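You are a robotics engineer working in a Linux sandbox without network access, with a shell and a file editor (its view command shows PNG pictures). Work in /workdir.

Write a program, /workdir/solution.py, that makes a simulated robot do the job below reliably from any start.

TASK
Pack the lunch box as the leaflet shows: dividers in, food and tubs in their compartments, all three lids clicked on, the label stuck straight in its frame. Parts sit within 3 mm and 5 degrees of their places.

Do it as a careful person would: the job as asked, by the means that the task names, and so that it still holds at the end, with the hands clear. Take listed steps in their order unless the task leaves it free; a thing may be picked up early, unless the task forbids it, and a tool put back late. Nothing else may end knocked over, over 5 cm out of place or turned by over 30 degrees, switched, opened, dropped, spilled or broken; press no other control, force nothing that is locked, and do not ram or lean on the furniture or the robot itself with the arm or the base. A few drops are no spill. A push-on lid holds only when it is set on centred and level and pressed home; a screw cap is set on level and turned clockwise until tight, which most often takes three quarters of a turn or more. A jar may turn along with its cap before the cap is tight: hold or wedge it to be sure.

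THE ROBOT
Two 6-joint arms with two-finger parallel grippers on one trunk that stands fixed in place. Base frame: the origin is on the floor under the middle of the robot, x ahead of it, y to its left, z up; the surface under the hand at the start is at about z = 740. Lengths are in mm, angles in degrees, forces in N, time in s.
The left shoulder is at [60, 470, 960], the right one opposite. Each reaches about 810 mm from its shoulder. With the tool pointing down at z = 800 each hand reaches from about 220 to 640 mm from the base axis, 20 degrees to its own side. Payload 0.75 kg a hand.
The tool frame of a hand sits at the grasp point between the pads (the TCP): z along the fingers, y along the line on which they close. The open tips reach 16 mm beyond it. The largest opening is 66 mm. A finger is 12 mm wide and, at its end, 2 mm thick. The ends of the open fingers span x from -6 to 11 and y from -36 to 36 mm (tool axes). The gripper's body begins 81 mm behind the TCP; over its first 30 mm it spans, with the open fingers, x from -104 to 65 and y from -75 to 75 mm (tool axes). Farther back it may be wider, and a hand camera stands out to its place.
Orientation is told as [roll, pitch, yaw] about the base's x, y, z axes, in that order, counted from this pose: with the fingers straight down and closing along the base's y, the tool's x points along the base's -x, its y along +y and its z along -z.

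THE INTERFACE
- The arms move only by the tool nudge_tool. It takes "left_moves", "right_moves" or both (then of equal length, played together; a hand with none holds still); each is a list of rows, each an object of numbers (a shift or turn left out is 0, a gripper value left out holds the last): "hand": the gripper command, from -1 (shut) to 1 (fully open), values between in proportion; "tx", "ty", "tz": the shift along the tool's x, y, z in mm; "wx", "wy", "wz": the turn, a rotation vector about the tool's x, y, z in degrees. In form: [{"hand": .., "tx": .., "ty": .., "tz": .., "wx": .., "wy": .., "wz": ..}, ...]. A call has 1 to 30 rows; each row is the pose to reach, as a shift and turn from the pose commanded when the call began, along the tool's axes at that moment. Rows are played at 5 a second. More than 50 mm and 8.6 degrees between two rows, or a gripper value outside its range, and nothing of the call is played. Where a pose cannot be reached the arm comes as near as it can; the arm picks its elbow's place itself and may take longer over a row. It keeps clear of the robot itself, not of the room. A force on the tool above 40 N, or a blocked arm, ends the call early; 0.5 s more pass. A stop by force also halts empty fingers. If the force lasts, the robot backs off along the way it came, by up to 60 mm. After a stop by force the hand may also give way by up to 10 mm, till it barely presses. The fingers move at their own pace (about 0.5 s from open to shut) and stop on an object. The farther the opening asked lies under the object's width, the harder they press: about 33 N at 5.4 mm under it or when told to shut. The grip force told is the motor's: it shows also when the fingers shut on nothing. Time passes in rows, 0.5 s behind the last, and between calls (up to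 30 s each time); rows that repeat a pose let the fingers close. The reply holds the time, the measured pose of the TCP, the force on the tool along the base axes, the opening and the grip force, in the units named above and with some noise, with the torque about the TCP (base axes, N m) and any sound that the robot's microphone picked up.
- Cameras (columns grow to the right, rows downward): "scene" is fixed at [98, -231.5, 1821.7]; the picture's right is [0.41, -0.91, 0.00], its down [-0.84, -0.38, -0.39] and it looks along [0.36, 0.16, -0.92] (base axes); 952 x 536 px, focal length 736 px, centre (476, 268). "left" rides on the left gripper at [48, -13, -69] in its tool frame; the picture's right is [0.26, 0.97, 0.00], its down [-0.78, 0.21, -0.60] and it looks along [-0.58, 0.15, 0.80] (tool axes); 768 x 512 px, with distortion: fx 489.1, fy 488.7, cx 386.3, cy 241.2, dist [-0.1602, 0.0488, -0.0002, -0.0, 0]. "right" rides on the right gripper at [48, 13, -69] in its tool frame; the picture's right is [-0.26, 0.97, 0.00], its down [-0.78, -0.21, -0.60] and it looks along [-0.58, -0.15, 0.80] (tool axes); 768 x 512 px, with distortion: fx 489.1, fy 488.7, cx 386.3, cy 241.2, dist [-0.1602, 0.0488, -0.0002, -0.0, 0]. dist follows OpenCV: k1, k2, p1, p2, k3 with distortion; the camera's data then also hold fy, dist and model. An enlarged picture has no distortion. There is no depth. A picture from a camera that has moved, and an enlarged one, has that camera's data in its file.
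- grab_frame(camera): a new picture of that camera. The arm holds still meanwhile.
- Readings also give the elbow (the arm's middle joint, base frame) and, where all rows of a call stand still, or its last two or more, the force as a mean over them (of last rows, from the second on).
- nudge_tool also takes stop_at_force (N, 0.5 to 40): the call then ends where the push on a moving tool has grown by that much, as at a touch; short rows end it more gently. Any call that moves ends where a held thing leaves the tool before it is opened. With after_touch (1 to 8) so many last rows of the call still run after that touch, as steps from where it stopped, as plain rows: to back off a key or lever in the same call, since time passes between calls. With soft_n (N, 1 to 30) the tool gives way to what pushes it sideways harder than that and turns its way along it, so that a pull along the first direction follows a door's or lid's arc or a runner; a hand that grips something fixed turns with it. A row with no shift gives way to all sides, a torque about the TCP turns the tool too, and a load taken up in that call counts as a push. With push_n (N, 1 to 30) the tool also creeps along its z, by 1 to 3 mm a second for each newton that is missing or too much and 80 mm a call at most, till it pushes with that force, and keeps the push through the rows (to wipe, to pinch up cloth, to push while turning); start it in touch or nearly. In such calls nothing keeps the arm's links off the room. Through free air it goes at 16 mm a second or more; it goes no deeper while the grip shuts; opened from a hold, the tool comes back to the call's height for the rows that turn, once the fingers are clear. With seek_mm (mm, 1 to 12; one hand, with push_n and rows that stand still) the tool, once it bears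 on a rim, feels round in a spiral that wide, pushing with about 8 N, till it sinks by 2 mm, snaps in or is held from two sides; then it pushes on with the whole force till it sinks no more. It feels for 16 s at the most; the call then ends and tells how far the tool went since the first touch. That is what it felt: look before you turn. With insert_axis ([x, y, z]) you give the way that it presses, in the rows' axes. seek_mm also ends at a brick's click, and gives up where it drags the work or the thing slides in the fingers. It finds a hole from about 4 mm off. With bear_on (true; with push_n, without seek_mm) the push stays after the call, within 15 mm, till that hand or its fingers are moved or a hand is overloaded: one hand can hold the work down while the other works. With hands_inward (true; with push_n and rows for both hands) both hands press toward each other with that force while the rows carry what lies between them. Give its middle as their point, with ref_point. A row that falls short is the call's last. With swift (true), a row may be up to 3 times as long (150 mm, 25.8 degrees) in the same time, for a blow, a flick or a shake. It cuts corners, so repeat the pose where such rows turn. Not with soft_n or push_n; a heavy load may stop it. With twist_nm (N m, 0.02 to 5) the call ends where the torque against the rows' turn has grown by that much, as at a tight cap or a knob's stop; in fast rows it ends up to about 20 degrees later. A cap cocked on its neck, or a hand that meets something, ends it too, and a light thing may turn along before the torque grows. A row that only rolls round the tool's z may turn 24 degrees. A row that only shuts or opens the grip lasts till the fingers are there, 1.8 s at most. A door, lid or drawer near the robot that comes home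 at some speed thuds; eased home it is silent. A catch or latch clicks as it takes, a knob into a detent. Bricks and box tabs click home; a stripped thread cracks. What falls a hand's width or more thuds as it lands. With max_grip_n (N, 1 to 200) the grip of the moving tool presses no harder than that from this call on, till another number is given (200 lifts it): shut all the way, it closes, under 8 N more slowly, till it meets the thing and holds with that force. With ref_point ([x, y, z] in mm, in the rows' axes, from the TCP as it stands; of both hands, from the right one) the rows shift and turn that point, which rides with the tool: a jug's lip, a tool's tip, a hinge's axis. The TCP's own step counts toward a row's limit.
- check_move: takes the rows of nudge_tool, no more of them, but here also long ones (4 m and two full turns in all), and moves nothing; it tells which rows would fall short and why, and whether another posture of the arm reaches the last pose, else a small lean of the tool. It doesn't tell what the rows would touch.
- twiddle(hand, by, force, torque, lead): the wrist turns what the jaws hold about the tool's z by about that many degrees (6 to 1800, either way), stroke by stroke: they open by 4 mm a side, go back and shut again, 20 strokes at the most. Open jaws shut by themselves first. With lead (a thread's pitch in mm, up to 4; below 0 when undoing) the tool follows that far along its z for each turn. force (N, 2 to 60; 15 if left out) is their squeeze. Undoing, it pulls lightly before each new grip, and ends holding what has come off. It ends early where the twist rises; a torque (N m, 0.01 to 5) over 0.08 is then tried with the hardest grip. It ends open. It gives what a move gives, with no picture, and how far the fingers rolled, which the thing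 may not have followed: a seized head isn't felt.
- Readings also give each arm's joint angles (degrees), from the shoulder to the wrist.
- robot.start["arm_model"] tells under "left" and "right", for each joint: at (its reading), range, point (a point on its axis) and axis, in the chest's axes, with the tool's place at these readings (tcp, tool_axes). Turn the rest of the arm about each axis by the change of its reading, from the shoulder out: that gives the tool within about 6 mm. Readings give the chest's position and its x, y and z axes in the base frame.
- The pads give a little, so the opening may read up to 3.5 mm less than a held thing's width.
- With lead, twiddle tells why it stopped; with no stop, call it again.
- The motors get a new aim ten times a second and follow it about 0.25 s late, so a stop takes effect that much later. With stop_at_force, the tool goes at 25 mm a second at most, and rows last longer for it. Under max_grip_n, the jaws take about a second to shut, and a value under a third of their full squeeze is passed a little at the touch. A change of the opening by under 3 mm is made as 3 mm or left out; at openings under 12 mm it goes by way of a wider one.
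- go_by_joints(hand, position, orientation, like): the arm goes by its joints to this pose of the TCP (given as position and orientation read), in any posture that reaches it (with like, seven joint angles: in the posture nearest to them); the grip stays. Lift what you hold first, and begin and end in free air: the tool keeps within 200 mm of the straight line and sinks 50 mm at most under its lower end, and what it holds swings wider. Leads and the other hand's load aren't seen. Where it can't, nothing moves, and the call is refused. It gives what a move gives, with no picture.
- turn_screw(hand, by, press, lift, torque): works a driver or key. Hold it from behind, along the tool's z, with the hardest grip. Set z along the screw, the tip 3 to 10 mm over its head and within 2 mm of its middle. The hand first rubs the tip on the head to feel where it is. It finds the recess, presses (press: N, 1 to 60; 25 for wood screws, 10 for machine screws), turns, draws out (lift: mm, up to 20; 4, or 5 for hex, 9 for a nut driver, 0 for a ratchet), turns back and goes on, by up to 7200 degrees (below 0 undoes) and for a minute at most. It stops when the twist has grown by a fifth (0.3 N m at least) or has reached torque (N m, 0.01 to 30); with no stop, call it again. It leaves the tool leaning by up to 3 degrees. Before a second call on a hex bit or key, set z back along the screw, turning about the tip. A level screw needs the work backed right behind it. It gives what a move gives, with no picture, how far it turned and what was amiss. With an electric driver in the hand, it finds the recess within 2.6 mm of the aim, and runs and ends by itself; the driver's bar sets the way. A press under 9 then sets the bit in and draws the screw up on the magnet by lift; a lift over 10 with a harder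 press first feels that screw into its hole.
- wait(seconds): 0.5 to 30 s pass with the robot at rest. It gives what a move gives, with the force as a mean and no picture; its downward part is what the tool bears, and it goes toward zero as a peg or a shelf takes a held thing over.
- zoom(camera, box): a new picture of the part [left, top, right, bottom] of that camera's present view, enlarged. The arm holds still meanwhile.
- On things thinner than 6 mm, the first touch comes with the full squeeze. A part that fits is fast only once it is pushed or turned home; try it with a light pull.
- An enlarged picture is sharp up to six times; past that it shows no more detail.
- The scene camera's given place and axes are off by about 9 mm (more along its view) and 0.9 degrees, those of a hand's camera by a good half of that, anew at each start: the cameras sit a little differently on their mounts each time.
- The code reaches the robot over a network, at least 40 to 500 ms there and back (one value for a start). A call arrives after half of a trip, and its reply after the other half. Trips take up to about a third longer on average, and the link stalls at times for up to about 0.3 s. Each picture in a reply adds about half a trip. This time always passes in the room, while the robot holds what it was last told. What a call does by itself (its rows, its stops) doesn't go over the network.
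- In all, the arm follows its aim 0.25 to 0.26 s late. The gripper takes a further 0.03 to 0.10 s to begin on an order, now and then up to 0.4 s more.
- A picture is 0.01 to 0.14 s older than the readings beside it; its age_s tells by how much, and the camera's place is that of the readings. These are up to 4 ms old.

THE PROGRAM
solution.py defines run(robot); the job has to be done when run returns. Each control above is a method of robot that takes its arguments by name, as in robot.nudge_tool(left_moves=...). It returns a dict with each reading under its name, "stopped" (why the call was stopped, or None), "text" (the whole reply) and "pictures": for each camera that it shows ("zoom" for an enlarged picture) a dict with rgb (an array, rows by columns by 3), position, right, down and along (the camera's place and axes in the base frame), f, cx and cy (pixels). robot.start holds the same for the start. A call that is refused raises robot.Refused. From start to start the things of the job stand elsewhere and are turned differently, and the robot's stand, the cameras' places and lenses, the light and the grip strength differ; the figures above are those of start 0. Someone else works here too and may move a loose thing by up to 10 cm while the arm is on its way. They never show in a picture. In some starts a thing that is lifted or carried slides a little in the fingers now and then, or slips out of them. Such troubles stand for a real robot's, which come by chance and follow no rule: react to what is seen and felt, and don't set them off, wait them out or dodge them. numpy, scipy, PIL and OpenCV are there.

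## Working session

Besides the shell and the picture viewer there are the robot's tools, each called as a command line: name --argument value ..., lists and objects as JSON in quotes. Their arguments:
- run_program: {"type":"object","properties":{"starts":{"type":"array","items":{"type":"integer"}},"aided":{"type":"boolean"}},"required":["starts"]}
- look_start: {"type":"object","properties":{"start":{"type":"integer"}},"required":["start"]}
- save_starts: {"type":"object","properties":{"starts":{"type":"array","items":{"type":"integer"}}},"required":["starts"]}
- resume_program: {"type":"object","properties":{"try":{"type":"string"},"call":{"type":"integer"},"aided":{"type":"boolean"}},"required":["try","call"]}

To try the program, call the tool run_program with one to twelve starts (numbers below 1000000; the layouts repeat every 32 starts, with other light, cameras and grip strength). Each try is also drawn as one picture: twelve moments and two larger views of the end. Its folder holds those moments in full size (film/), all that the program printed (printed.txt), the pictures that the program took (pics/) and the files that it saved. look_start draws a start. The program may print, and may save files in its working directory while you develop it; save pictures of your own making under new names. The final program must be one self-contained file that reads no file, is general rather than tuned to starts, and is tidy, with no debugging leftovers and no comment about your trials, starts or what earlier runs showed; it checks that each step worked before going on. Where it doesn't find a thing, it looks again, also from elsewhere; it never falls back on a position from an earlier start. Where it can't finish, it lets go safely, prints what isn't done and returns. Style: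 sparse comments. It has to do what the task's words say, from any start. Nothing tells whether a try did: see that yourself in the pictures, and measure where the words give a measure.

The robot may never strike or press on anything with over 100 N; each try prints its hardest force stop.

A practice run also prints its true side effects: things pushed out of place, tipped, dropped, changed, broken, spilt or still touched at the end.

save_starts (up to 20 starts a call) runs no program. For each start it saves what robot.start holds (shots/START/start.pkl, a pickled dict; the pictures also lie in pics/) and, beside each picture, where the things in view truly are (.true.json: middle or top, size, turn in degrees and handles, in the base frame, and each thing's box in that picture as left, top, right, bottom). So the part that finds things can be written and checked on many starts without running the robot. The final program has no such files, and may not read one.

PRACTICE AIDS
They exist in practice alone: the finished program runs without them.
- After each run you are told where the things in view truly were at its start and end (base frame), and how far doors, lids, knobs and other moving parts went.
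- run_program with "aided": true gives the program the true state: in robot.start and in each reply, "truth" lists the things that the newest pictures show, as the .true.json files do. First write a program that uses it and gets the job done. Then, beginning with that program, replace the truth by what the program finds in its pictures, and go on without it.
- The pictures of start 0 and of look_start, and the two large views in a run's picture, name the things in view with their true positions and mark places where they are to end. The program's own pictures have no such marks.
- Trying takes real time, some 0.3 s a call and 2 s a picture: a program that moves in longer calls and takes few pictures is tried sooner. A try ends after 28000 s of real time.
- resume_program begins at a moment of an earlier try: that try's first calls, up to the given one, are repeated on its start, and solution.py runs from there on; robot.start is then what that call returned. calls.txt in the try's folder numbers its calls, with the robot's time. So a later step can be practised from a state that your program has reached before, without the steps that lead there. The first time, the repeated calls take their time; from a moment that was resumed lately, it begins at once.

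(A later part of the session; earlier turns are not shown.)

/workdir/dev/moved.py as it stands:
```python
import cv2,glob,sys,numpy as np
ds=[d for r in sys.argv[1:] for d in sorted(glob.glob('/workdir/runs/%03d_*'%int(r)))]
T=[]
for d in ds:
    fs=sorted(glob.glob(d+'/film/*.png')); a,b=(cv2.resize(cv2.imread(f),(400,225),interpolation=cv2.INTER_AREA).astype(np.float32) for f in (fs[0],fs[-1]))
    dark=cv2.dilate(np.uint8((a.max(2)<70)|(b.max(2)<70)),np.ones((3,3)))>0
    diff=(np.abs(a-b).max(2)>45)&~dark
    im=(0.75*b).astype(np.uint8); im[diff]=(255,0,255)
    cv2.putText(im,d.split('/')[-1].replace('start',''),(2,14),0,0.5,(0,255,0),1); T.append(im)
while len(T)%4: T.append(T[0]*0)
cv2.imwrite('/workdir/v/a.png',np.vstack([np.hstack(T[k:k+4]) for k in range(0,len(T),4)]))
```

run_program --starts '[424,425,426,427,428,429,430,431,432,433,434,435]' --aided false

```text
start 424: the program ran to its end; ended at 1867 s after 915 calls; force stops 0; side effects: none; picture: runs/094_start424/film.png
truly, at the start (base frame, mm): cream lunch box middle [366.0, -174.0, 765.0], turned -8.0 degrees; long divider middle [602.0, -125.0, 766.0], turned -90.0 degrees; short divider middle [532.0, -125.0, 766.0], turned -90.0 degrees; short divider middle [567.0, -125.0, 766.0], turned -90.0 degrees; small croquette middle [350.0, 251.0, 759.0], turned -89.0 degrees; glazed rib middle [351.0, 151.0, 758.0], turned -89.0 degrees; rice roll slice middle [352.0, 55.0, 755.0], turned -89.0 degrees; rice roll slice middle [276.0, 55.0, 755.0], turned -89.0 degrees; chicken bite middle [272.0, 254.0, 758.0], turned -89.0 degrees; chicken bite middle [272.0, 187.0, 758.0], turned -89.0 degrees; chicken bite middle [273.0, 120.0, 758.0], turned -89.0 degrees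; radish tub middle [476.0, 39.0, 755.0], turned 63.0 degrees; sauce tub middle [579.0, 37.0, 755.0], turned 1.0 degrees; round tub lid middle [733.0, 214.0, 745.0], turned -175.0 degrees; round tub lid middle [599.0, 274.0, 745.0], turned 104.0 degrees; lunch box lid middle [320.0, -503.0, 755.0], turned -87.0 degrees
truly, at the end (base frame, mm): cream lunch box middle [363.0, -160.0, 765.0], turned -8.0 degrees; long divider middle [363.0, -160.0, 764.0], turned -8.0 degrees; short divider middle [403.0, -165.0, 764.0], turned -98.0 degrees; short divider middle [323.0, -155.0, 764.0], turned -98.0 degrees; small croquette middle [288.0, -106.0, 759.0], turned -8.0 degrees; glazed rib middle [368.0, -117.0, 758.0], turned -9.0 degrees; rice roll slice middle [273.0, -213.0, 755.0], turned -98.0 degrees; rice roll slice middle [279.0, -172.0, 755.0], turned -97.0 degrees; chicken bite middle [447.0, -146.0, 758.0], turned -127.0 degrees; chicken bite middle [433.0, -108.0, 758.0], turned 173.0 degrees; chicken bite middle [470.0, -113.0, 758.0], turned -113.0 degrees; radish tub middle [358.0, -203.0, 759.0], turned 25.0 degrees; sauce tub middle [436.0, -214.0, 759.0], turned -7.0 degrees; lunch box label middle [363.0, -160.0, 793.0], turned -8.0 degrees; round tub lid middle [358.0, -203.0, 773.0], turned 86.0 degrees; round tub lid middle [436.0, -214.0, 773.0], turned 83.0 degrees
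The lunch box is packed, closed and labelled.

start 425: the program ran to its end; ended at 1483 s after 823 calls; force stops 0; side effects: none; picture: runs/094_start425/film.png
truly, at the start (base frame, mm): cream lunch box middle [376.0, -109.0, 765.0], turned 82.0 degrees; long divider middle [612.0, -193.0, 766.0], turned -82.0 degrees; short divider middle [543.0, -202.0, 766.0], turned -82.0 degrees; short divider middle [577.0, -198.0, 766.0], turned -82.0 degrees; small croquette middle [389.0, 312.0, 759.0], turned -98.0 degrees; glazed rib middle [376.0, 213.0, 758.0], turned -98.0 degrees; rice roll slice middle [363.0, 119.0, 755.0], turned -98.0 degrees; rice roll slice middle [288.0, 129.0, 755.0], turned -98.0 degrees; chicken bite middle [312.0, 327.0, 758.0], turned -98.0 degrees; chicken bite middle [303.0, 261.0, 758.0], turned -98.0 degrees; chicken bite middle [294.0, 194.0, 758.0], turned -98.0 degrees; radish tub middle [542.0, 82.0, 755.0], turned 137.0 degrees; sauce tub middle [555.0, 186.0, 755.0], turned -140.0 degrees; lunch box label middle [554.0, -478.0, 815.0], turned -62.0 degrees; round tub lid middle [567.0, 301.0, 745.0], turned -81.0 degrees; round tub lid middle [658.0, 197.0, 745.0], turned 54.0 degrees
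truly, at the end (base frame, mm): cream lunch box middle [372.0, -101.0, 765.0], turned 81.0 degrees; long divider middle [373.0, -101.0, 764.0], turned -99.0 degrees; short divider middle [366.0, -141.0, 764.0], turned -9.0 degrees; short divider middle [379.0, -61.0, 764.0], turned -9.0 degrees; small croquette middle [428.0, -26.0, 759.0], turned -98.0 degrees; glazed rib middle [415.0, -109.0, 758.0], turned -99.0 degrees; rice roll slice middle [362.0, -17.0, 755.0], turned -108.0 degrees; rice roll slice middle [321.0, -11.0, 755.0], turned -108.0 degrees; chicken bite middle [384.0, -183.0, 758.0], turned -137.0 degrees; chicken bite middle [417.0, -208.0, 758.0], turned -26.0 degrees; chicken bite middle [424.0, -169.0, 758.0], turned -16.0 degrees; radish tub middle [329.0, -94.0, 759.0], turned 11.0 degrees; sauce tub middle [317.0, -174.0, 759.0], turned 152.0 degrees; lunch box label middle [372.0, -101.0, 793.0], turned -97.0 degrees; round tub lid middle [317.0, -174.0, 773.0], turned -106.0 degrees; round tub lid middle [329.0, -94.0, 773.0], turned 19.0 degrees
Trying again: the croquette isn't where it was.
The lunch box is packed, closed and labelled.

start 426: the program ran to its end; ended at 1462 s after 765 calls; force stops 0; side effects: none; picture: runs/094_start426/film.png
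truly, at the start (base frame, mm): cream lunch box middle [297.0, -54.0, 765.0], turned -83.0 degrees; long divider middle [521.0, -130.0, 766.0], turned -97.0 degrees; short divider middle [452.0, -121.0, 766.0], turned -97.0 degrees; short divider middle [487.0, -125.0, 766.0], turned -97.0 degrees; small croquette middle [313.0, 365.0, 759.0], turned -88.0 degrees; glazed rib middle [316.0, 266.0, 758.0], turned -88.0 degrees; rice roll slice middle [318.0, 170.0, 755.0], turned -88.0 degrees; rice roll slice middle [242.0, 168.0, 755.0], turned -88.0 degrees; chicken bite middle [235.0, 368.0, 758.0], turned -88.0 degrees; chicken bite middle [237.0, 301.0, 758.0], turned -88.0 degrees; chicken bite middle [238.0, 234.0, 758.0], turned -88.0 degrees; radish tub middle [427.0, 193.0, 755.0], turned 32.0 degrees; sauce tub middle [470.0, 50.0, 755.0], turned 55.0 degrees; lunch box label middle [473.0, -381.0, 815.0], turned -68.0 degrees; round tub lid middle [557.0, 364.0, 745.0], turned 56.0 degrees; round tub lid middle [612.0, 259.0, 745.0], turned 61.0 degrees
truly, at the end (base frame, mm): cream lunch box middle [302.0, -57.0, 765.0], turned -83.0 degrees; long divider middle [301.0, -57.0, 764.0], turned -83.0 degrees; short divider middle [306.0, -97.0, 764.0], turned -174.0 degrees; short divider middle [297.0, -17.0, 764.0], turned -173.0 degrees; small croquette middle [335.0, 27.0, 759.0], turned -83.0 degrees; glazed rib middle [345.0, -53.0, 758.0], turned -84.0 degrees; rice roll slice middle [230.0, 16.0, 755.0], turned -127.0 degrees; rice roll slice middle [269.0, 21.0, 755.0], turned -93.0 degrees; chicken bite middle [369.0, -111.0, 758.0], turned -154.0 degrees; chicken bite middle [336.0, -135.0, 758.0], turned -52.0 degrees; chicken bite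 middle [375.0, -149.0, 758.0], turned -53.0 degrees; radish tub middle [258.0, -63.0, 759.0], turned -5.0 degrees; sauce tub middle [267.0, -142.0, 759.0], turned 106.0 degrees; lunch box label middle [302.0, -56.0, 793.0], turned -84.0 degrees; round tub lid middle [267.0, -142.0, 773.0], turned -15.0 degrees; round tub lid middle [258.0, -63.0, 773.0], turned 8.0 degrees
Trying again: the chicken bite isn't where it was.
The lunch box is packed, closed and labelled.

start 427: the program ran to its end; ended at 1335 s after 770 calls; force stops 0; side effects: none; picture: runs/094_start427/film.png
truly, at the start (base frame, mm): cream lunch box middle [419.0, -227.0, 765.0], turned 104.0 degrees; long divider middle [663.0, -173.0, 766.0], turned -86.0 degrees; short divider middle [594.0, -179.0, 766.0], turned -86.0 degrees; short divider middle [628.0, -176.0, 766.0], turned -86.0 degrees; small croquette middle [399.0, 226.0, 759.0], turned -89.0 degrees; glazed rib middle [401.0, 126.0, 758.0], turned -89.0 degrees; rice roll slice middle [402.0, 31.0, 755.0], turned -89.0 degrees; rice roll slice middle [326.0, 30.0, 755.0], turned -89.0 degrees; chicken bite middle [322.0, 229.0, 758.0], turned -89.0 degrees; chicken bite middle [322.0, 162.0, 758.0], turned -89.0 degrees; chicken bite middle [323.0, 95.0, 758.0], turned -89.0 degrees; radish tub middle [560.0, 102.0, 755.0], turned -74.0 degrees; sauce tub middle [526.0, -31.0, 755.0], turned 1.0 degrees; lunch box label middle [609.0, -417.0, 815.0], turned -89.0 degrees; round tub lid middle [654.0, 102.0, 745.0], turned -85.0 degrees; round tub lid middle [608.0, 235.0, 745.0], turned -36.0 degrees
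truly, at the end (base frame, mm): cream lunch box middle [407.0, -226.0, 765.0], turned 103.0 degrees; long divider middle [407.0, -226.0, 764.0], turned -77.0 degrees; short divider middle [397.0, -187.0, 764.0], turned 13.0 degrees; short divider middle [416.0, -265.0, 764.0], turned 13.0 degrees; small croquette middle [430.0, -137.0, 759.0], turned -75.0 degrees; glazed rib middle [449.0, -217.0, 758.0], turned -76.0 degrees; rice roll slice middle [364.0, -153.0, 755.0], turned -107.0 degrees; rice roll slice middle [326.0, -161.0, 755.0], turned -102.0 degrees; chicken bite middle [480.0, -271.0, 758.0], turned -165.0 degrees; chicken bite middle [489.0, -309.0, 758.0], turned -135.0 degrees; chicken bite middle [449.0, -299.0, 758.0], turned -129.0 degrees; radish tub middle [365.0, -237.0, 759.0], turned -121.0 degrees; sauce tub middle [383.0, -314.0, 759.0], turned -16.0 degrees; lunch box label middle [406.0, -227.0, 793.0], turned -77.0 degrees; round tub lid middle [365.0, -237.0, 773.0], turned -133.0 degrees; round tub lid middle [383.0, -314.0, 773.0], turned -111.0 degrees
The lunch box is packed, closed and labelled.

start 428: the program ran to its end; ended at 1177 s after 691 calls; force stops 0; side effects: none; picture: runs/094_start428/film.png
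truly, at the start (base frame, mm): cream lunch box middle [342.0, -215.0, 765.0], turned -88.0 degrees; long divider middle [560.0, -216.0, 766.0], turned -87.0 degrees; short divider middle [490.0, -220.0, 766.0], turned -87.0 degrees; short divider middle [525.0, -218.0, 766.0], turned -87.0 degrees; small croquette middle [323.0, 202.0, 759.0], turned -94.0 degrees; glazed rib middle [316.0, 102.0, 758.0], turned -94.0 degrees; rice roll slice middle [308.0, 7.0, 755.0], turned -94.0 degrees; rice roll slice middle [233.0, 13.0, 755.0], turned -94.0 degrees; chicken bite middle [246.0, 212.0, 758.0], turned -94.0 degrees; chicken bite middle [241.0, 145.0, 758.0], turned -94.0 degrees; chicken bite middle [236.0, 79.0, 758.0], turned -94.0 degrees; radish tub middle [448.0, -43.0, 755.0], turned -2.0 degrees; sauce tub middle [530.0, -7.0, 755.0], turned 124.0 degrees; lunch box label middle [450.0, -484.0, 815.0], turned -121.0 degrees; round tub lid middle [551.0, 159.0, 745.0], turned -109.0 degrees; round tub lid middle [455.0, 97.0, 745.0], turned 156.0 degrees
truly, at the end (base frame, mm): cream lunch box middle [350.0, -211.0, 765.0], turned -88.0 degrees; long divider middle [350.0, -211.0, 764.0], turned -88.0 degrees; short divider middle [351.0, -252.0, 764.0], turned -178.0 degrees; short divider middle [348.0, -171.0, 764.0], turned -178.0 degrees; small croquette middle [389.0, -129.0, 759.0], turned -88.0 degrees; glazed rib middle [393.0, -209.0, 758.0], turned -86.0 degrees; rice roll slice middle [283.0, -133.0, 755.0], turned -115.0 degrees; rice roll slice middle [324.0, -131.0, 755.0], turned -97.0 degrees; chicken bite middle [416.0, -307.0, 758.0], turned -128.0 degrees; chicken bite middle [412.0, -269.0, 758.0], turned 178.0 degrees;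 chicken bite middle [379.0, -291.0, 758.0], turned 103.0 degrees; radish tub middle [307.0, -213.0, 759.0], turned 0.0 degrees; sauce tub middle [311.0, -294.0, 759.0], turned 111.0 degrees; lunch box label middle [349.0, -212.0, 793.0], turned -88.0 degrees; round tub lid middle [311.0, -294.0, 773.0], turned -165.0 degrees; round tub lid middle [307.0, -213.0, 773.0], turned 145.0 degrees
Trying again: the tub lid isn't where it was.
The lunch box is packed, closed and labelled.

start 429: the program ran to its end; ended at 1515 s after 823 calls; force stops 0; side effects: none; picture: runs/094_start429/film.png
truly, at the start (base frame, mm): cream lunch box middle [301.0, -120.0, 765.0], turned -101.0 degrees; long divider middle [571.0, -221.0, 766.0], turned -101.0 degrees; short divider middle [502.0, -207.0, 766.0], turned -101.0 degrees; short divider middle [536.0, -214.0, 766.0], turned -101.0 degrees; small croquette middle [306.0, 319.0, 759.0], turned -83.0 degrees; glazed rib middle [318.0, 220.0, 758.0], turned -83.0 degrees; rice roll slice middle [329.0, 126.0, 755.0], turned -83.0 degrees; rice roll slice middle [254.0, 117.0, 755.0], turned -83.0 degrees; chicken bite middle [228.0, 314.0, 758.0], turned -83.0 degrees; chicken bite middle [236.0, 248.0, 758.0], turned -83.0 degrees; chicken bite middle [244.0, 181.0, 758.0], turned -83.0 degrees; radish tub middle [540.0, 58.0, 755.0], turned -78.0 degrees; sauce tub middle [656.0, 165.0, 755.0], turned 135.0 degrees; lunch box label middle [529.0, -416.0, 815.0], turned -112.0 degrees; round tub lid middle [443.0, 373.0, 745.0], turned 81.0 degrees; round tub lid middle [494.0, 222.0, 745.0], turned -2.0 degrees
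truly, at the end (base frame, mm): cream lunch box middle [308.0, -114.0, 765.0], turned -101.0 degrees; long divider middle [308.0, -114.0, 764.0], turned -101.0 degrees; short divider middle [300.0, -154.0, 764.0], turned 169.0 degrees; short divider middle [316.0, -74.0, 764.0], turned -11.0 degrees; small croquette middle [365.0, -44.0, 759.0], turned -102.0 degrees; glazed rib middle [351.0, -121.0, 758.0], turned 79.0 degrees; rice roll slice middle [300.0, -31.0, 755.0], turned -92.0 degrees; rice roll slice middle [260.0, -22.0, 755.0], turned -93.0 degrees; chicken bite middle [349.0, -224.0, 758.0], turned -29.0 degrees; chicken bite middle [316.0, -198.0, 758.0], turned -121.0 degrees; chicken bite middle [356.0, -188.0, 758.0], turned -47.0 degrees; radish tub middle [264.0, -106.0, 759.0], turned -118.0 degrees; sauce tub middle [249.0, -186.0, 759.0], turned -145.0 degrees; lunch box label middle [309.0, -114.0, 793.0], turned -101.0 degrees; round tub lid middle [249.0, -186.0, 773.0], turned 55.0 degrees; round tub lid middle [264.0, -106.0, 773.0], turned -42.0 degrees
The lunch box is packed, closed and labelled.

start 430: the program ran to its end; ended at 1475 s after 832 calls; force stops 0; side effects: none; picture: runs/094_start430/film.png
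truly, at the start (base frame, mm): cream lunch box middle [418.0, -158.0, 765.0], turned -4.0 degrees; long divider middle [667.0, -199.0, 766.0], turned -89.0 degrees; short divider middle [597.0, -201.0, 766.0], turned -89.0 degrees; short divider middle [632.0, -200.0, 766.0], turned -89.0 degrees; small croquette middle [400.0, 308.0, 759.0], turned -90.0 degrees; glazed rib middle [400.0, 208.0, 758.0], turned -90.0 degrees; rice roll slice middle [399.0, 112.0, 755.0], turned -90.0 degrees; rice roll slice middle [323.0, 113.0, 755.0], turned -90.0 degrees; chicken bite middle [322.0, 312.0, 758.0], turned -90.0 degrees; chicken bite middle [322.0, 245.0, 758.0], turned -90.0 degrees; chicken bite middle [321.0, 178.0, 758.0], turned -90.0 degrees; radish tub middle [530.0, 116.0, 755.0], turned -122.0 degrees; sauce tub middle [526.0, 213.0, 755.0], turned -103.0 degrees; lunch box label middle [606.0, -472.0, 815.0], turned -56.0 degrees; round tub lid middle [477.0, -8.0, 745.0], turned 10.0 degrees; round tub lid middle [696.0, 220.0, 745.0], turned 168.0 degrees
truly, at the end (base frame, mm): cream lunch box middle [414.0, -153.0, 765.0], turned -6.0 degrees; long divider middle [414.0, -153.0, 764.0], turned -6.0 degrees; short divider middle [373.0, -149.0, 764.0], turned -96.0 degrees; short divider middle [454.0, -157.0, 764.0], turned -96.0 degrees; small croquette middle [338.0, -103.0, 759.0], turned -5.0 degrees; glazed rib middle [419.0, -110.0, 758.0], turned -6.0 degrees; rice roll slice middle [330.0, -168.0, 755.0], turned -105.0 degrees; rice roll slice middle [326.0, -209.0, 755.0], turned -103.0 degrees; chicken bite middle [481.0, -99.0, 758.0], turned -142.0 degrees; chicken bite middle [496.0, -136.0, 758.0], turned -127.0 degrees; chicken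 bite middle [519.0, -103.0, 758.0], turned -113.0 degrees; radish tub middle [408.0, -196.0, 759.0], turned -158.0 degrees; sauce tub middle [489.0, -205.0, 759.0], turned -152.0 degrees; lunch box label middle [414.0, -154.0, 793.0], turned -6.0 degrees; round tub lid middle [408.0, -196.0, 773.0], turned 3.0 degrees; round tub lid middle [489.0, -205.0, 773.0], turned 117.0 degrees
The lunch box is packed, closed and labelled.

start 431: the program ran to its end; ended at 1435 s after 697 calls; force stops 0; side effects: none; picture: runs/094_start431/film.png
truly, at the start (base frame, mm): cream lunch box middle [357.0, -255.0, 765.0], turned -91.0 degrees; long divider middle [606.0, -162.0, 766.0], turned -91.0 degrees; short divider middle [536.0, -161.0, 766.0], turned -91.0 degrees; short divider middle [571.0, -162.0, 766.0], turned -91.0 degrees; small croquette middle [356.0, 163.0, 759.0], turned -94.0 degrees; glazed rib middle [350.0, 63.0, 758.0], turned -94.0 degrees; rice roll slice middle [343.0, -32.0, 755.0], turned -94.0 degrees; rice roll slice middle [268.0, -27.0, 755.0], turned -94.0 degrees; chicken bite middle [279.0, 172.0, 758.0], turned -94.0 degrees; chicken bite middle [274.0, 105.0, 758.0], turned -94.0 degrees; chicken bite middle [270.0, 39.0, 758.0], turned -94.0 degrees; radish tub middle [547.0, 33.0, 755.0], turned 60.0 degrees; sauce tub middle [580.0, 139.0, 755.0], turned 75.0 degrees; lunch box label middle [531.0, -526.0, 815.0], turned -59.0 degrees; round tub lid middle [510.0, 233.0, 745.0], turned -168.0 degrees; round tub lid middle [486.0, 124.0, 745.0], turned 178.0 degrees
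truly, at the end (base frame, mm): cream lunch box middle [359.0, -251.0, 765.0], turned -89.0 degrees; long divider middle [358.0, -250.0, 764.0], turned -89.0 degrees; short divider middle [359.0, -291.0, 764.0], turned -179.0 degrees; short divider middle [358.0, -210.0, 764.0], turned 1.0 degrees; small croquette middle [401.0, -170.0, 759.0], turned -89.0 degrees; glazed rib middle [401.0, -251.0, 758.0], turned -88.0 degrees; rice roll slice middle [333.0, -171.0, 755.0], turned -108.0 degrees; rice roll slice middle [294.0, -172.0, 755.0], turned -107.0 degrees; chicken bite middle [420.0, -311.0, 758.0], turned -122.0 degrees; chicken bite middle [385.0, -331.0, 758.0], turned -138.0 degrees; chicken bite middle [421.0, -349.0, 758.0], turned -169.0 degrees; radish tub middle [315.0, -253.0, 759.0], turned 31.0 degrees; sauce tub middle [316.0, -334.0, 759.0], turned 16.0 degrees; lunch box label middle [359.0, -252.0, 793.0], turned -89.0 degrees; round tub lid middle [315.0, -253.0, 773.0], turned 133.0 degrees; round tub lid middle [316.0, -334.0, 773.0], turned 135.0 degrees
The lunch box is packed, closed and labelled.

start 432: the program ran to its end; ended at 1641 s after 836 calls; force stops 0; side effects: none; picture: runs/094_start432/film.png
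truly, at the start (base frame, mm): cream lunch box middle [359.0, -168.0, 765.0], turned 175.0 degrees; long divider middle [632.0, -83.0, 766.0], turned -92.0 degrees; short divider middle [562.0, -81.0, 766.0], turned -92.0 degrees; short divider middle [597.0, -82.0, 766.0], turned -92.0 degrees; small croquette middle [340.0, 278.0, 759.0], turned -86.0 degrees; glazed rib middle [347.0, 178.0, 758.0], turned -86.0 degrees; rice roll slice middle [352.0, 83.0, 755.0], turned -86.0 degrees; rice roll slice middle [277.0, 78.0, 755.0], turned -86.0 degrees; chicken bite middle [262.0, 277.0, 758.0], turned -86.0 degrees; chicken bite middle [267.0, 210.0, 758.0], turned -86.0 degrees; chicken bite middle [271.0, 144.0, 758.0], turned -86.0 degrees; radish tub middle [356.0, -21.0, 755.0], turned -17.0 degrees; sauce tub middle [460.0, 301.0, 755.0], turned 90.0 degrees; lunch box label middle [498.0, -437.0, 815.0], turned -95.0 degrees; round tub lid middle [553.0, 89.0, 745.0], turned -64.0 degrees; round tub lid middle [541.0, 199.0, 745.0], turned -107.0 degrees
truly, at the end (base frame, mm): cream lunch box middle [344.0, -189.0, 765.0], turned 174.0 degrees; long divider middle [344.0, -189.0, 764.0], turned -6.0 degrees; short divider middle [304.0, -185.0, 764.0], turned -96.0 degrees; short divider middle [384.0, -193.0, 764.0], turned -96.0 degrees; small croquette middle [268.0, -136.0, 759.0], turned -7.0 degrees; glazed rib middle [348.0, -146.0, 758.0], turned -6.0 degrees; rice roll slice middle [262.0, -205.0, 754.0], turned -106.0 degrees; rice roll slice middle [255.0, -244.0, 755.0], turned -105.0 degrees; chicken bite middle [412.0, -134.0, 758.0], turned -168.0 degrees; chicken bite middle [427.0, -172.0, 758.0], turned -122.0 degrees; chicken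 bite middle [449.0, -139.0, 758.0], turned -108.0 degrees; radish tub middle [340.0, -232.0, 759.0], turned -39.0 degrees; sauce tub middle [418.0, -241.0, 759.0], turned 24.0 degrees; lunch box label middle [343.0, -188.0, 793.0], turned -6.0 degrees; round tub lid middle [340.0, -232.0, 773.0], turned -115.0 degrees; round tub lid middle [418.0, -241.0, 773.0], turned -169.0 degrees
Trying again: the box has moved.
Trying again: the fingers missed the rice roll.
Trying again: the tub lid slipped out.
The lunch box is packed, closed and labelled.

start 433: the program ran to its end; ended at 1514 s after 761 calls; force stops 0; side effects: none; picture: runs/094_start433/film.png
truly, at the start (base frame, mm): cream lunch box middle [382.0, -129.0, 765.0], turned -91.0 degrees; long divider middle [598.0, -148.0, 766.0], turned -81.0 degrees; short divider middle [529.0, -158.0, 766.0], turned -81.0 degrees; short divider middle [563.0, -153.0, 766.0], turned -81.0 degrees; small croquette middle [340.0, 263.0, 759.0], turned -87.0 degrees; glazed rib middle [345.0, 164.0, 758.0], turned -87.0 degrees; rice roll slice middle [350.0, 69.0, 755.0], turned -87.0 degrees; rice roll slice middle [274.0, 65.0, 755.0], turned -87.0 degrees; chicken bite middle [262.0, 264.0, 758.0], turned -87.0 degrees; chicken bite middle [266.0, 197.0, 758.0], turned -87.0 degrees; chicken bite middle [269.0, 130.0, 758.0], turned -87.0 degrees; radish tub middle [529.0, 55.0, 755.0], turned -131.0 degrees; sauce tub middle [459.0, 216.0, 755.0], turned 56.0 degrees; lunch box label middle [506.0, -368.0, 815.0], turned -100.0 degrees; round tub lid middle [621.0, 29.0, 745.0], turned -6.0 degrees; round tub lid middle [694.0, 167.0, 745.0], turned 11.0 degrees
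truly, at the end (base frame, mm): cream lunch box middle [372.0, -128.0, 765.0], turned -91.0 degrees; long divider middle [372.0, -128.0, 764.0], turned -91.0 degrees; short divider middle [371.0, -168.0, 764.0], turned -1.0 degrees; short divider middle [373.0, -88.0, 764.0], turned -1.0 degrees; small croquette middle [417.0, -49.0, 759.0], turned -91.0 degrees; glazed rib middle [415.0, -129.0, 758.0], turned -92.0 degrees; rice roll slice middle [350.0, -46.0, 755.0], turned -118.0 degrees; rice roll slice middle [310.0, -45.0, 755.0], turned -88.0 degrees; chicken bite middle [431.0, -190.0, 758.0], turned -147.0 degrees; chicken bite middle [395.0, -210.0, 758.0], turned -141.0 degrees; chicken bite middle [431.0, -229.0, 758.0], turned -150.0 degrees; radish tub middle [330.0, -127.0, 759.0], turned -163.0 degrees; sauce tub middle [327.0, -208.0, 759.0], turned 40.0 degrees; lunch box label middle [373.0, -129.0, 793.0], turned -91.0 degrees; round tub lid middle [327.0, -208.0, 773.0], turned -127.0 degrees; round tub lid middle [330.0, -127.0, 773.0], turned -49.0 degrees
Trying again: the chicken bite isn't where it was.
The lunch box is packed, closed and labelled.

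start 434: the program ran to its end; ended at 1450 s after 809 calls; force stops 0; side effects: none; picture: runs/094_start434/film.png
truly, at the start (base frame, mm): cream lunch box middle [456.0, -185.0, 765.0], turned -89.0 degrees; long divider middle [674.0, -223.0, 766.0], turned -94.0 degrees; short divider middle [604.0, -218.0, 766.0], turned -94.0 degrees; short divider middle [639.0, -220.0, 766.0], turned -94.0 degrees; small croquette middle [403.0, 230.0, 759.0], turned -91.0 degrees; glazed rib middle [403.0, 130.0, 758.0], turned -91.0 degrees; rice roll slice middle [401.0, 35.0, 755.0], turned -91.0 degrees; rice roll slice middle [325.0, 36.0, 755.0], turned -91.0 degrees; chicken bite middle [325.0, 235.0, 758.0], turned -91.0 degrees; chicken bite middle [325.0, 168.0, 758.0], turned -91.0 degrees; chicken bite middle [324.0, 101.0, 758.0], turned -91.0 degrees; radish tub middle [523.0, -4.0, 755.0], turned 65.0 degrees; sauce tub middle [581.0, 90.0, 755.0], turned 64.0 degrees; lunch box label middle [601.0, -449.0, 815.0], turned -91.0 degrees; round tub lid middle [631.0, -43.0, 745.0], turned -2.0 degrees; round tub lid middle [647.0, 285.0, 745.0], turned -33.0 degrees
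truly, at the end (base frame, mm): cream lunch box middle [444.0, -190.0, 765.0], turned -90.0 degrees; long divider middle [444.0, -190.0, 764.0], turned -90.0 degrees; short divider middle [444.0, -231.0, 764.0], turned 0.0 degrees; short divider middle [444.0, -150.0, 764.0], turned 0.0 degrees; small croquette middle [487.0, -109.0, 759.0], turned -90.0 degrees; glazed rib middle [487.0, -191.0, 758.0], turned -90.0 degrees; rice roll slice middle [420.0, -110.0, 755.0], turned -107.0 degrees; rice roll slice middle [380.0, -109.0, 755.0], turned -100.0 degrees; chicken bite middle [505.0, -251.0, 758.0], turned 178.0 degrees; chicken bite middle [503.0, -291.0, 758.0], turned -136.0 degrees; chicken bite middle [469.0, -272.0, 758.0], turned -136.0 degrees; radish tub middle [400.0, -191.0, 759.0], turned 49.0 degrees; sauce tub middle [400.0, -272.0, 759.0], turned 4.0 degrees; lunch box label middle [443.0, -191.0, 793.0], turned -90.0 degrees; round tub lid middle [400.0, -191.0, 773.0], turned -3.0 degrees; round tub lid middle [400.0, -272.0, 773.0], turned -64.0 degrees
The lunch box is packed, closed and labelled.

start 435: the program ran to its end; ended at 1654 s after 836 calls; force stops 0; side effects: none; picture: runs/094_start435/film.png
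truly, at the start (base frame, mm): cream lunch box middle [345.0, -5.0, 765.0], turned 90.0 degrees; long divider middle [565.0, 4.0, 766.0], turned -90.0 degrees; short divider middle [495.0, 4.0, 766.0], turned -90.0 degrees; short divider middle [530.0, 4.0, 766.0], turned -90.0 degrees; small croquette middle [315.0, 397.0, 759.0], turned -83.0 degrees; glazed rib middle [327.0, 297.0, 758.0], turned -83.0 degrees; rice roll slice middle [338.0, 203.0, 755.0], turned -83.0 degrees; rice roll slice middle [263.0, 194.0, 755.0], turned -83.0 degrees; chicken bite middle [237.0, 392.0, 758.0], turned -83.0 degrees; chicken bite middle [245.0, 325.0, 758.0], turned -83.0 degrees; chicken bite middle [253.0, 259.0, 758.0], turned -83.0 degrees; radish tub middle [520.0, 464.0, 755.0], turned 89.0 degrees; sauce tub middle [440.0, 283.0, 755.0], turned -99.0 degrees; lunch box label middle [467.0, -235.0, 815.0], turned -75.0 degrees; round tub lid middle [526.0, 183.0, 745.0], turned 85.0 degrees; round tub lid middle [695.0, 310.0, 745.0], turned 130.0 degrees
truly, at the end (base frame, mm): cream lunch box middle [341.0, -16.0, 765.0], turned 88.0 degrees; long divider middle [341.0, -16.0, 764.0], turned -92.0 degrees; short divider middle [340.0, -57.0, 764.0], turned -2.0 degrees; short divider middle [342.0, 24.0, 764.0], turned -2.0 degrees; small croquette middle [387.0, 62.0, 759.0], turned -91.0 degrees; glazed rib middle [383.0, -18.0, 758.0], turned -92.0 degrees; rice roll slice middle [320.0, 65.0, 755.0], turned -101.0 degrees; rice roll slice middle [279.0, 66.0, 755.0], turned -84.0 degrees; chicken bite middle [400.0, -78.0, 758.0], turned -125.0 degrees; chicken bite middle [364.0, -97.0, 758.0], turned -113.0 degrees; chicken bite middle [400.0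, -116.0, 758.0], turned 120.0 degrees; radish tub middle [300.0, -14.0, 759.0], turned 26.0 degrees; sauce tub middle [295.0, -94.0, 759.0], turned -132.0 degrees; lunch box label middle [341.0, -16.0, 793.0], turned -92.0 degrees; round tub lid middle [295.0, -94.0, 773.0], turned 121.0 degrees; round tub lid middle [300.0, -14.0, 773.0], turned 39.0 degrees
Trying again: the chicken bite isn't where it was.
The lunch box is packed, closed and labelled.
```

```bash
cd /workdir && cat > v/s094.txt <<'E'
424 363 -160 -8 363 -160 403 -165 323 -155 288 -106 -8 368 -117 -9 273 -213 279 -172 447 -146 433 -108 470 -113 358 -203 436 -214 363 -160 -8
425 372 -101 81 373 -101 366 -141 379 -61 428 -26 -98 415 -109 -99 362 -17 321 -11 384 -183 417 -208 424 -169 329 -94 317 -174 372 -101 -97
426 302 -57 -83 301 -57 306 -97 297 -17 335 27 -83 345 -53 -84 230 16 269 21 369 -111 336 -135 375 -149 258 -63 267 -142 302 -56 -84
427 407 -226 103 407 -226 397 -187 416 -265 430 -137 -75 449 -217 -76 364 -153 326 -161 480 -271 489 -309 449 -299 365 -237 383 -314 406 -227 -77
428 350 -211 -88 350 -211 351 -252 348 -171 389 -129 -88 393 -209 -86 283 -133 324 -131 416 -307 412 -269 379 -291 307 -213 311 -294 349 -212 -88
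429 308 -114 -101 308 -114 300 -154 316 -74 365 -44 -102 351 -121 79 300 -31 260 -22 349 -224 316 -198 356 -188 264 -106 249 -186 309 -114 -101
430 414 -153 -6 414 -153 373 -149 454 -157 338 -103 -5 419 -110 -6 330 -168 326 -209 481 -99 496 -136 519 -103 408 -196 489 -205 414 -154 -6
431 359 -251 -89 358 -250 359 -291 358 -210 401 -170 -89 401 -251 -88 333 -171 294 -172 420 -311 385 -331 421 -349 315 -253 316 -334 359 -252 -89
432 344 -189 174 344 -189 304 -185 384 -193 268 -136 -7 348 -146 -6 262 -205 255 -244 412 -134 427 -172 449 -139 340 -232 418 -241 343 -188 -6
433 372 -128 -91 372 -128 371 -168 373 -88 417 -49 -91 415 -129 -92 350 -46 310 -45 431 -190 395 -210 431 -229 330 -127 327 -208 373 -129 -91
434 444 -190 -90 444 -190 444 -231 444 -150 487 -109 -90 487 -191 -90 420 -110 380 -109 505 -251 503 -291 469 -272 400 -191 400 -272 443 -191 -90
435 341 -16 88 341 -16 340 -57 342 24 387 62 -91 383 -18 -92 320 65 279 66 400 -78 364 -97 400 -116 300 -14 295 -94 341 -16 -92
E
python3 dev/score2.py v/s094.txt; python3 dev/moved.py 94
```

```text
424 worst as rounded 1.7 roll; best box pose 1.5 [] angle 1.0
425 worst as rounded 2.5 bite; best box pose 2.1 [('bite', [-2.1, 0.2])] angle 2.0
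426 worst as rounded 1.8 sauce; best box pose 1.5 [] angle 1.0
427 worst as rounded 2.0 roll; best box pose 1.3 [] angle 2.0
428 worst as rounded 2.5 bite; best box pose 2.1 [('bite', [-2.0, 0.7]), ('bite', [-1.1, -1.8])] angle 2.0
429 worst as rounded 2.0 bite; best box pose 1.8 [] angle 1.0
430 worst as rounded 1.7 croq; best box pose 1.5 [] angle 1.0
431 worst as rounded 1.9 bite; best box pose 1.5 [] angle 1.0
432 worst as rounded 2.0 sauce; best box pose 1.8 [] angle 1.0
433 worst as rounded 1.5 bite; best box pose 1.5 [] angle 1.0
434 worst as rounded 2.5 bite; best box pose 2.1 [('bite', [0.1, -2.1])] angle 0.0
435 worst as rounded 2.8 bite; best box pose 2.6 [('bite', [-2.3, 0.4]), ('radish', [-0.8, 2.5])] angle 1.0
```

View /workdir/v/a.png

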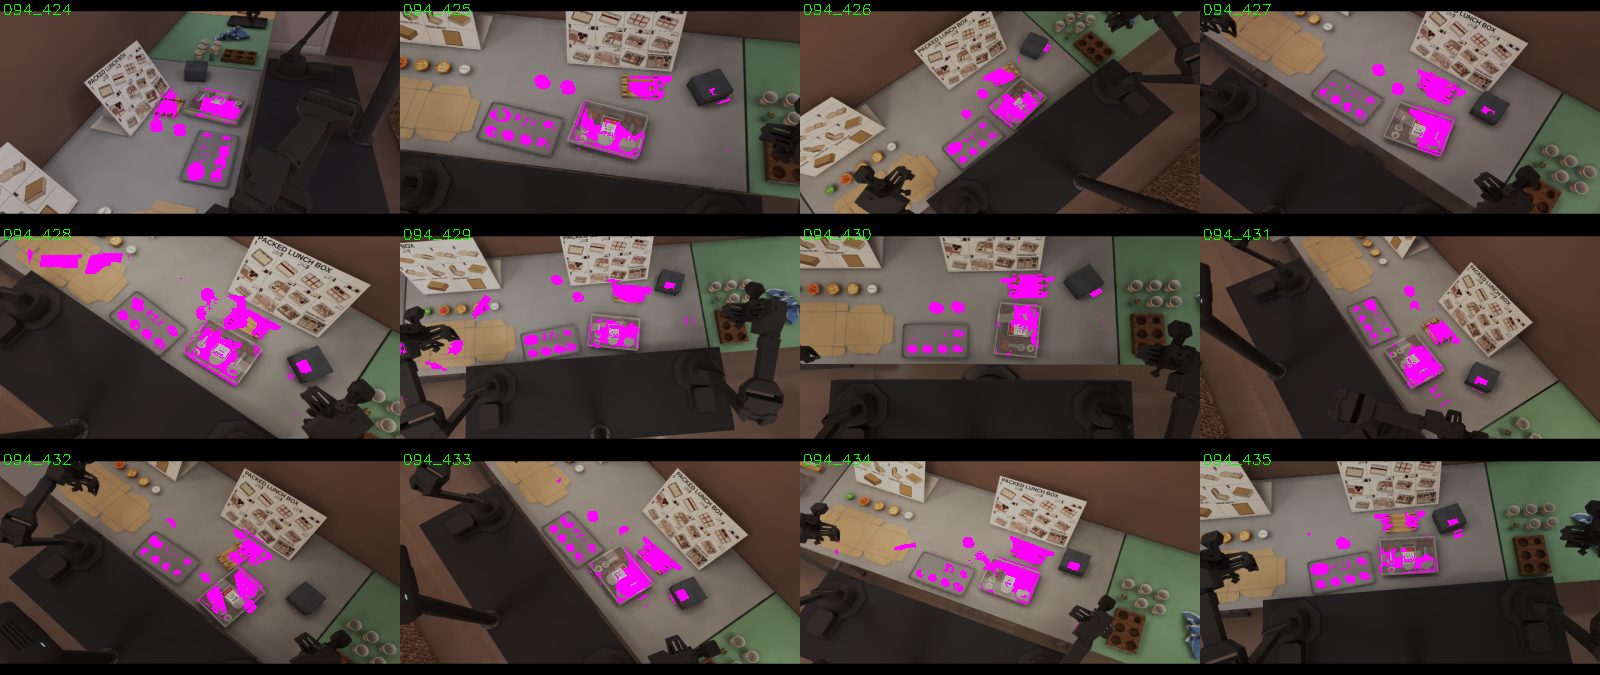

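View /workdir/runs/094_start432/film.png

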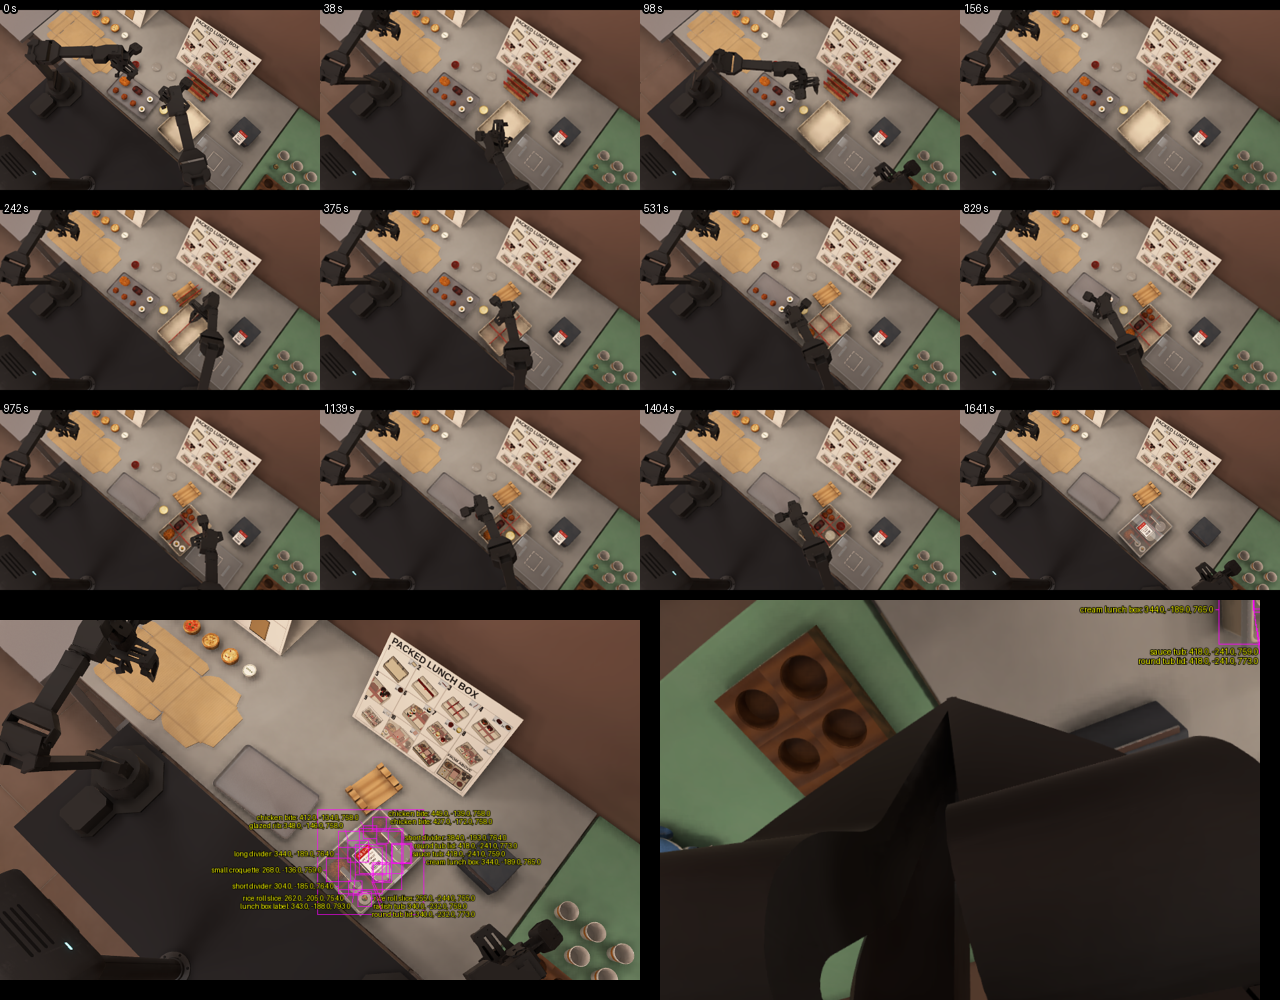

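```bash
cd /workdir && ls runs/094_start432 && head -c 1500 runs/094_start432/calls.txt; echo; for d in runs/094_*; do echo $d $(grep -ci click $d/calls.txt) $(grep -ci thud $d/calls.txt); done
python3 - <<'E'
import cv2,glob,numpy as np
R=[]
for s in (428,429,434):
    fs=sorted(glob.glob('/workdir/runs/094_start%d/film/*.png'%s))
    R.append(np.hstack([cv2.resize(cv2.imread(f),(640,360),interpolation=cv2.INTER_AREA) for f in (fs[0],fs[-1])]))
cv2.imwrite('/workdir/v/b.png',np.vstack(R))
E
```

```text
calls.txt
film
film.png
pics
printed.txt
solution.py
1 4.3 s nudge_tool
2 8.0 s nudge_tool
3 8.3 s grab_frame
4 9.9 s zoom
5 17.4 s nudge_tool
6 20.2 s nudge_tool
7 23.0 s nudge_tool
8 25.9 s nudge_tool
9 26.9 s nudge_tool
10 27.2 s grab_frame
11 31.8 s nudge_tool
12 32.8 s nudge_tool
13 33.1 s grab_frame
14 38.5 s nudge_tool
15 39.5 s nudge_tool
16 39.8 s grab_frame
17 42.8 s nudge_tool
18 43.8 s nudge_tool
19 44.1 s grab_frame
20 51.0 s nudge_tool
21 52.0 s nudge_tool
22 52.4 s grab_frame
23 54.3 s nudge_tool
24 55.3 s nudge_tool
25 55.6 s grab_frame
26 59.1 s nudge_tool
27 60.2 s nudge_tool
28 60.5 s grab_frame
29 74.5 s nudge_tool
30 81.5 s nudge_tool
31 84.1 s nudge_tool
32 86.9 s nudge_tool
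33 89.7 s nudge_tool
34 92.5 s nudge_tool
35 93.6 s nudge_tool
36 93.9 s grab_frame
37 97.2 s nudge_tool
38 98.4 s nudge_tool
39 98.6 s grab_frame
40 101.2 s nudge_tool
41 102.2 s nudge_tool
42 102.5 s grab_frame
43 107.0 s nudge_tool
44 108.1 s nudge_tool
45 108.3 s grab_frame
46 111.5 s nudge_tool
47 112.5 s nudge_tool
48 112.8 s grab_frame
49 116.2 s nudge_tool
50 117.2 s nudge_tool
51 117.5 s grab_frame
52 121.5 s nudge_tool
53 122.6 s nudge_tool
54 122.9 s grab_frame
55 135.5 s nudge_tool
56 135.9 s zoom
57 136.9 s zoom
58 147.9 s zoom
59 151.0 s zoom
60 152.2 s zoom
61 155.5 s nudge_tool
62 155.8 s zoom
63 183.2 s zoom
64 189.2 s nudge_tool
65 192.1 s nudge_tool
66 192.3 s grab_frame
67 193.5 s nudge_tool
68 194.7 s nudge_tool
69 196.0 s nudge_tool
70 198.6 s nudge_tool
71 199.7 s nudge_tool
72 200.6 s nudge_tool
73 201.7 s nudge
runs/094_start424 0 0
runs/094_start425 0 0
runs/094_start426 0 0
runs/094_start427 0 0
runs/094_start428 0 0
runs/094_start429 0 0
runs/094_start430 0 0
runs/094_start431 0 0
runs/094_start432 0 0
runs/094_start433 0 0
runs/094_start434 0 0
runs/094_start435 0 0
```

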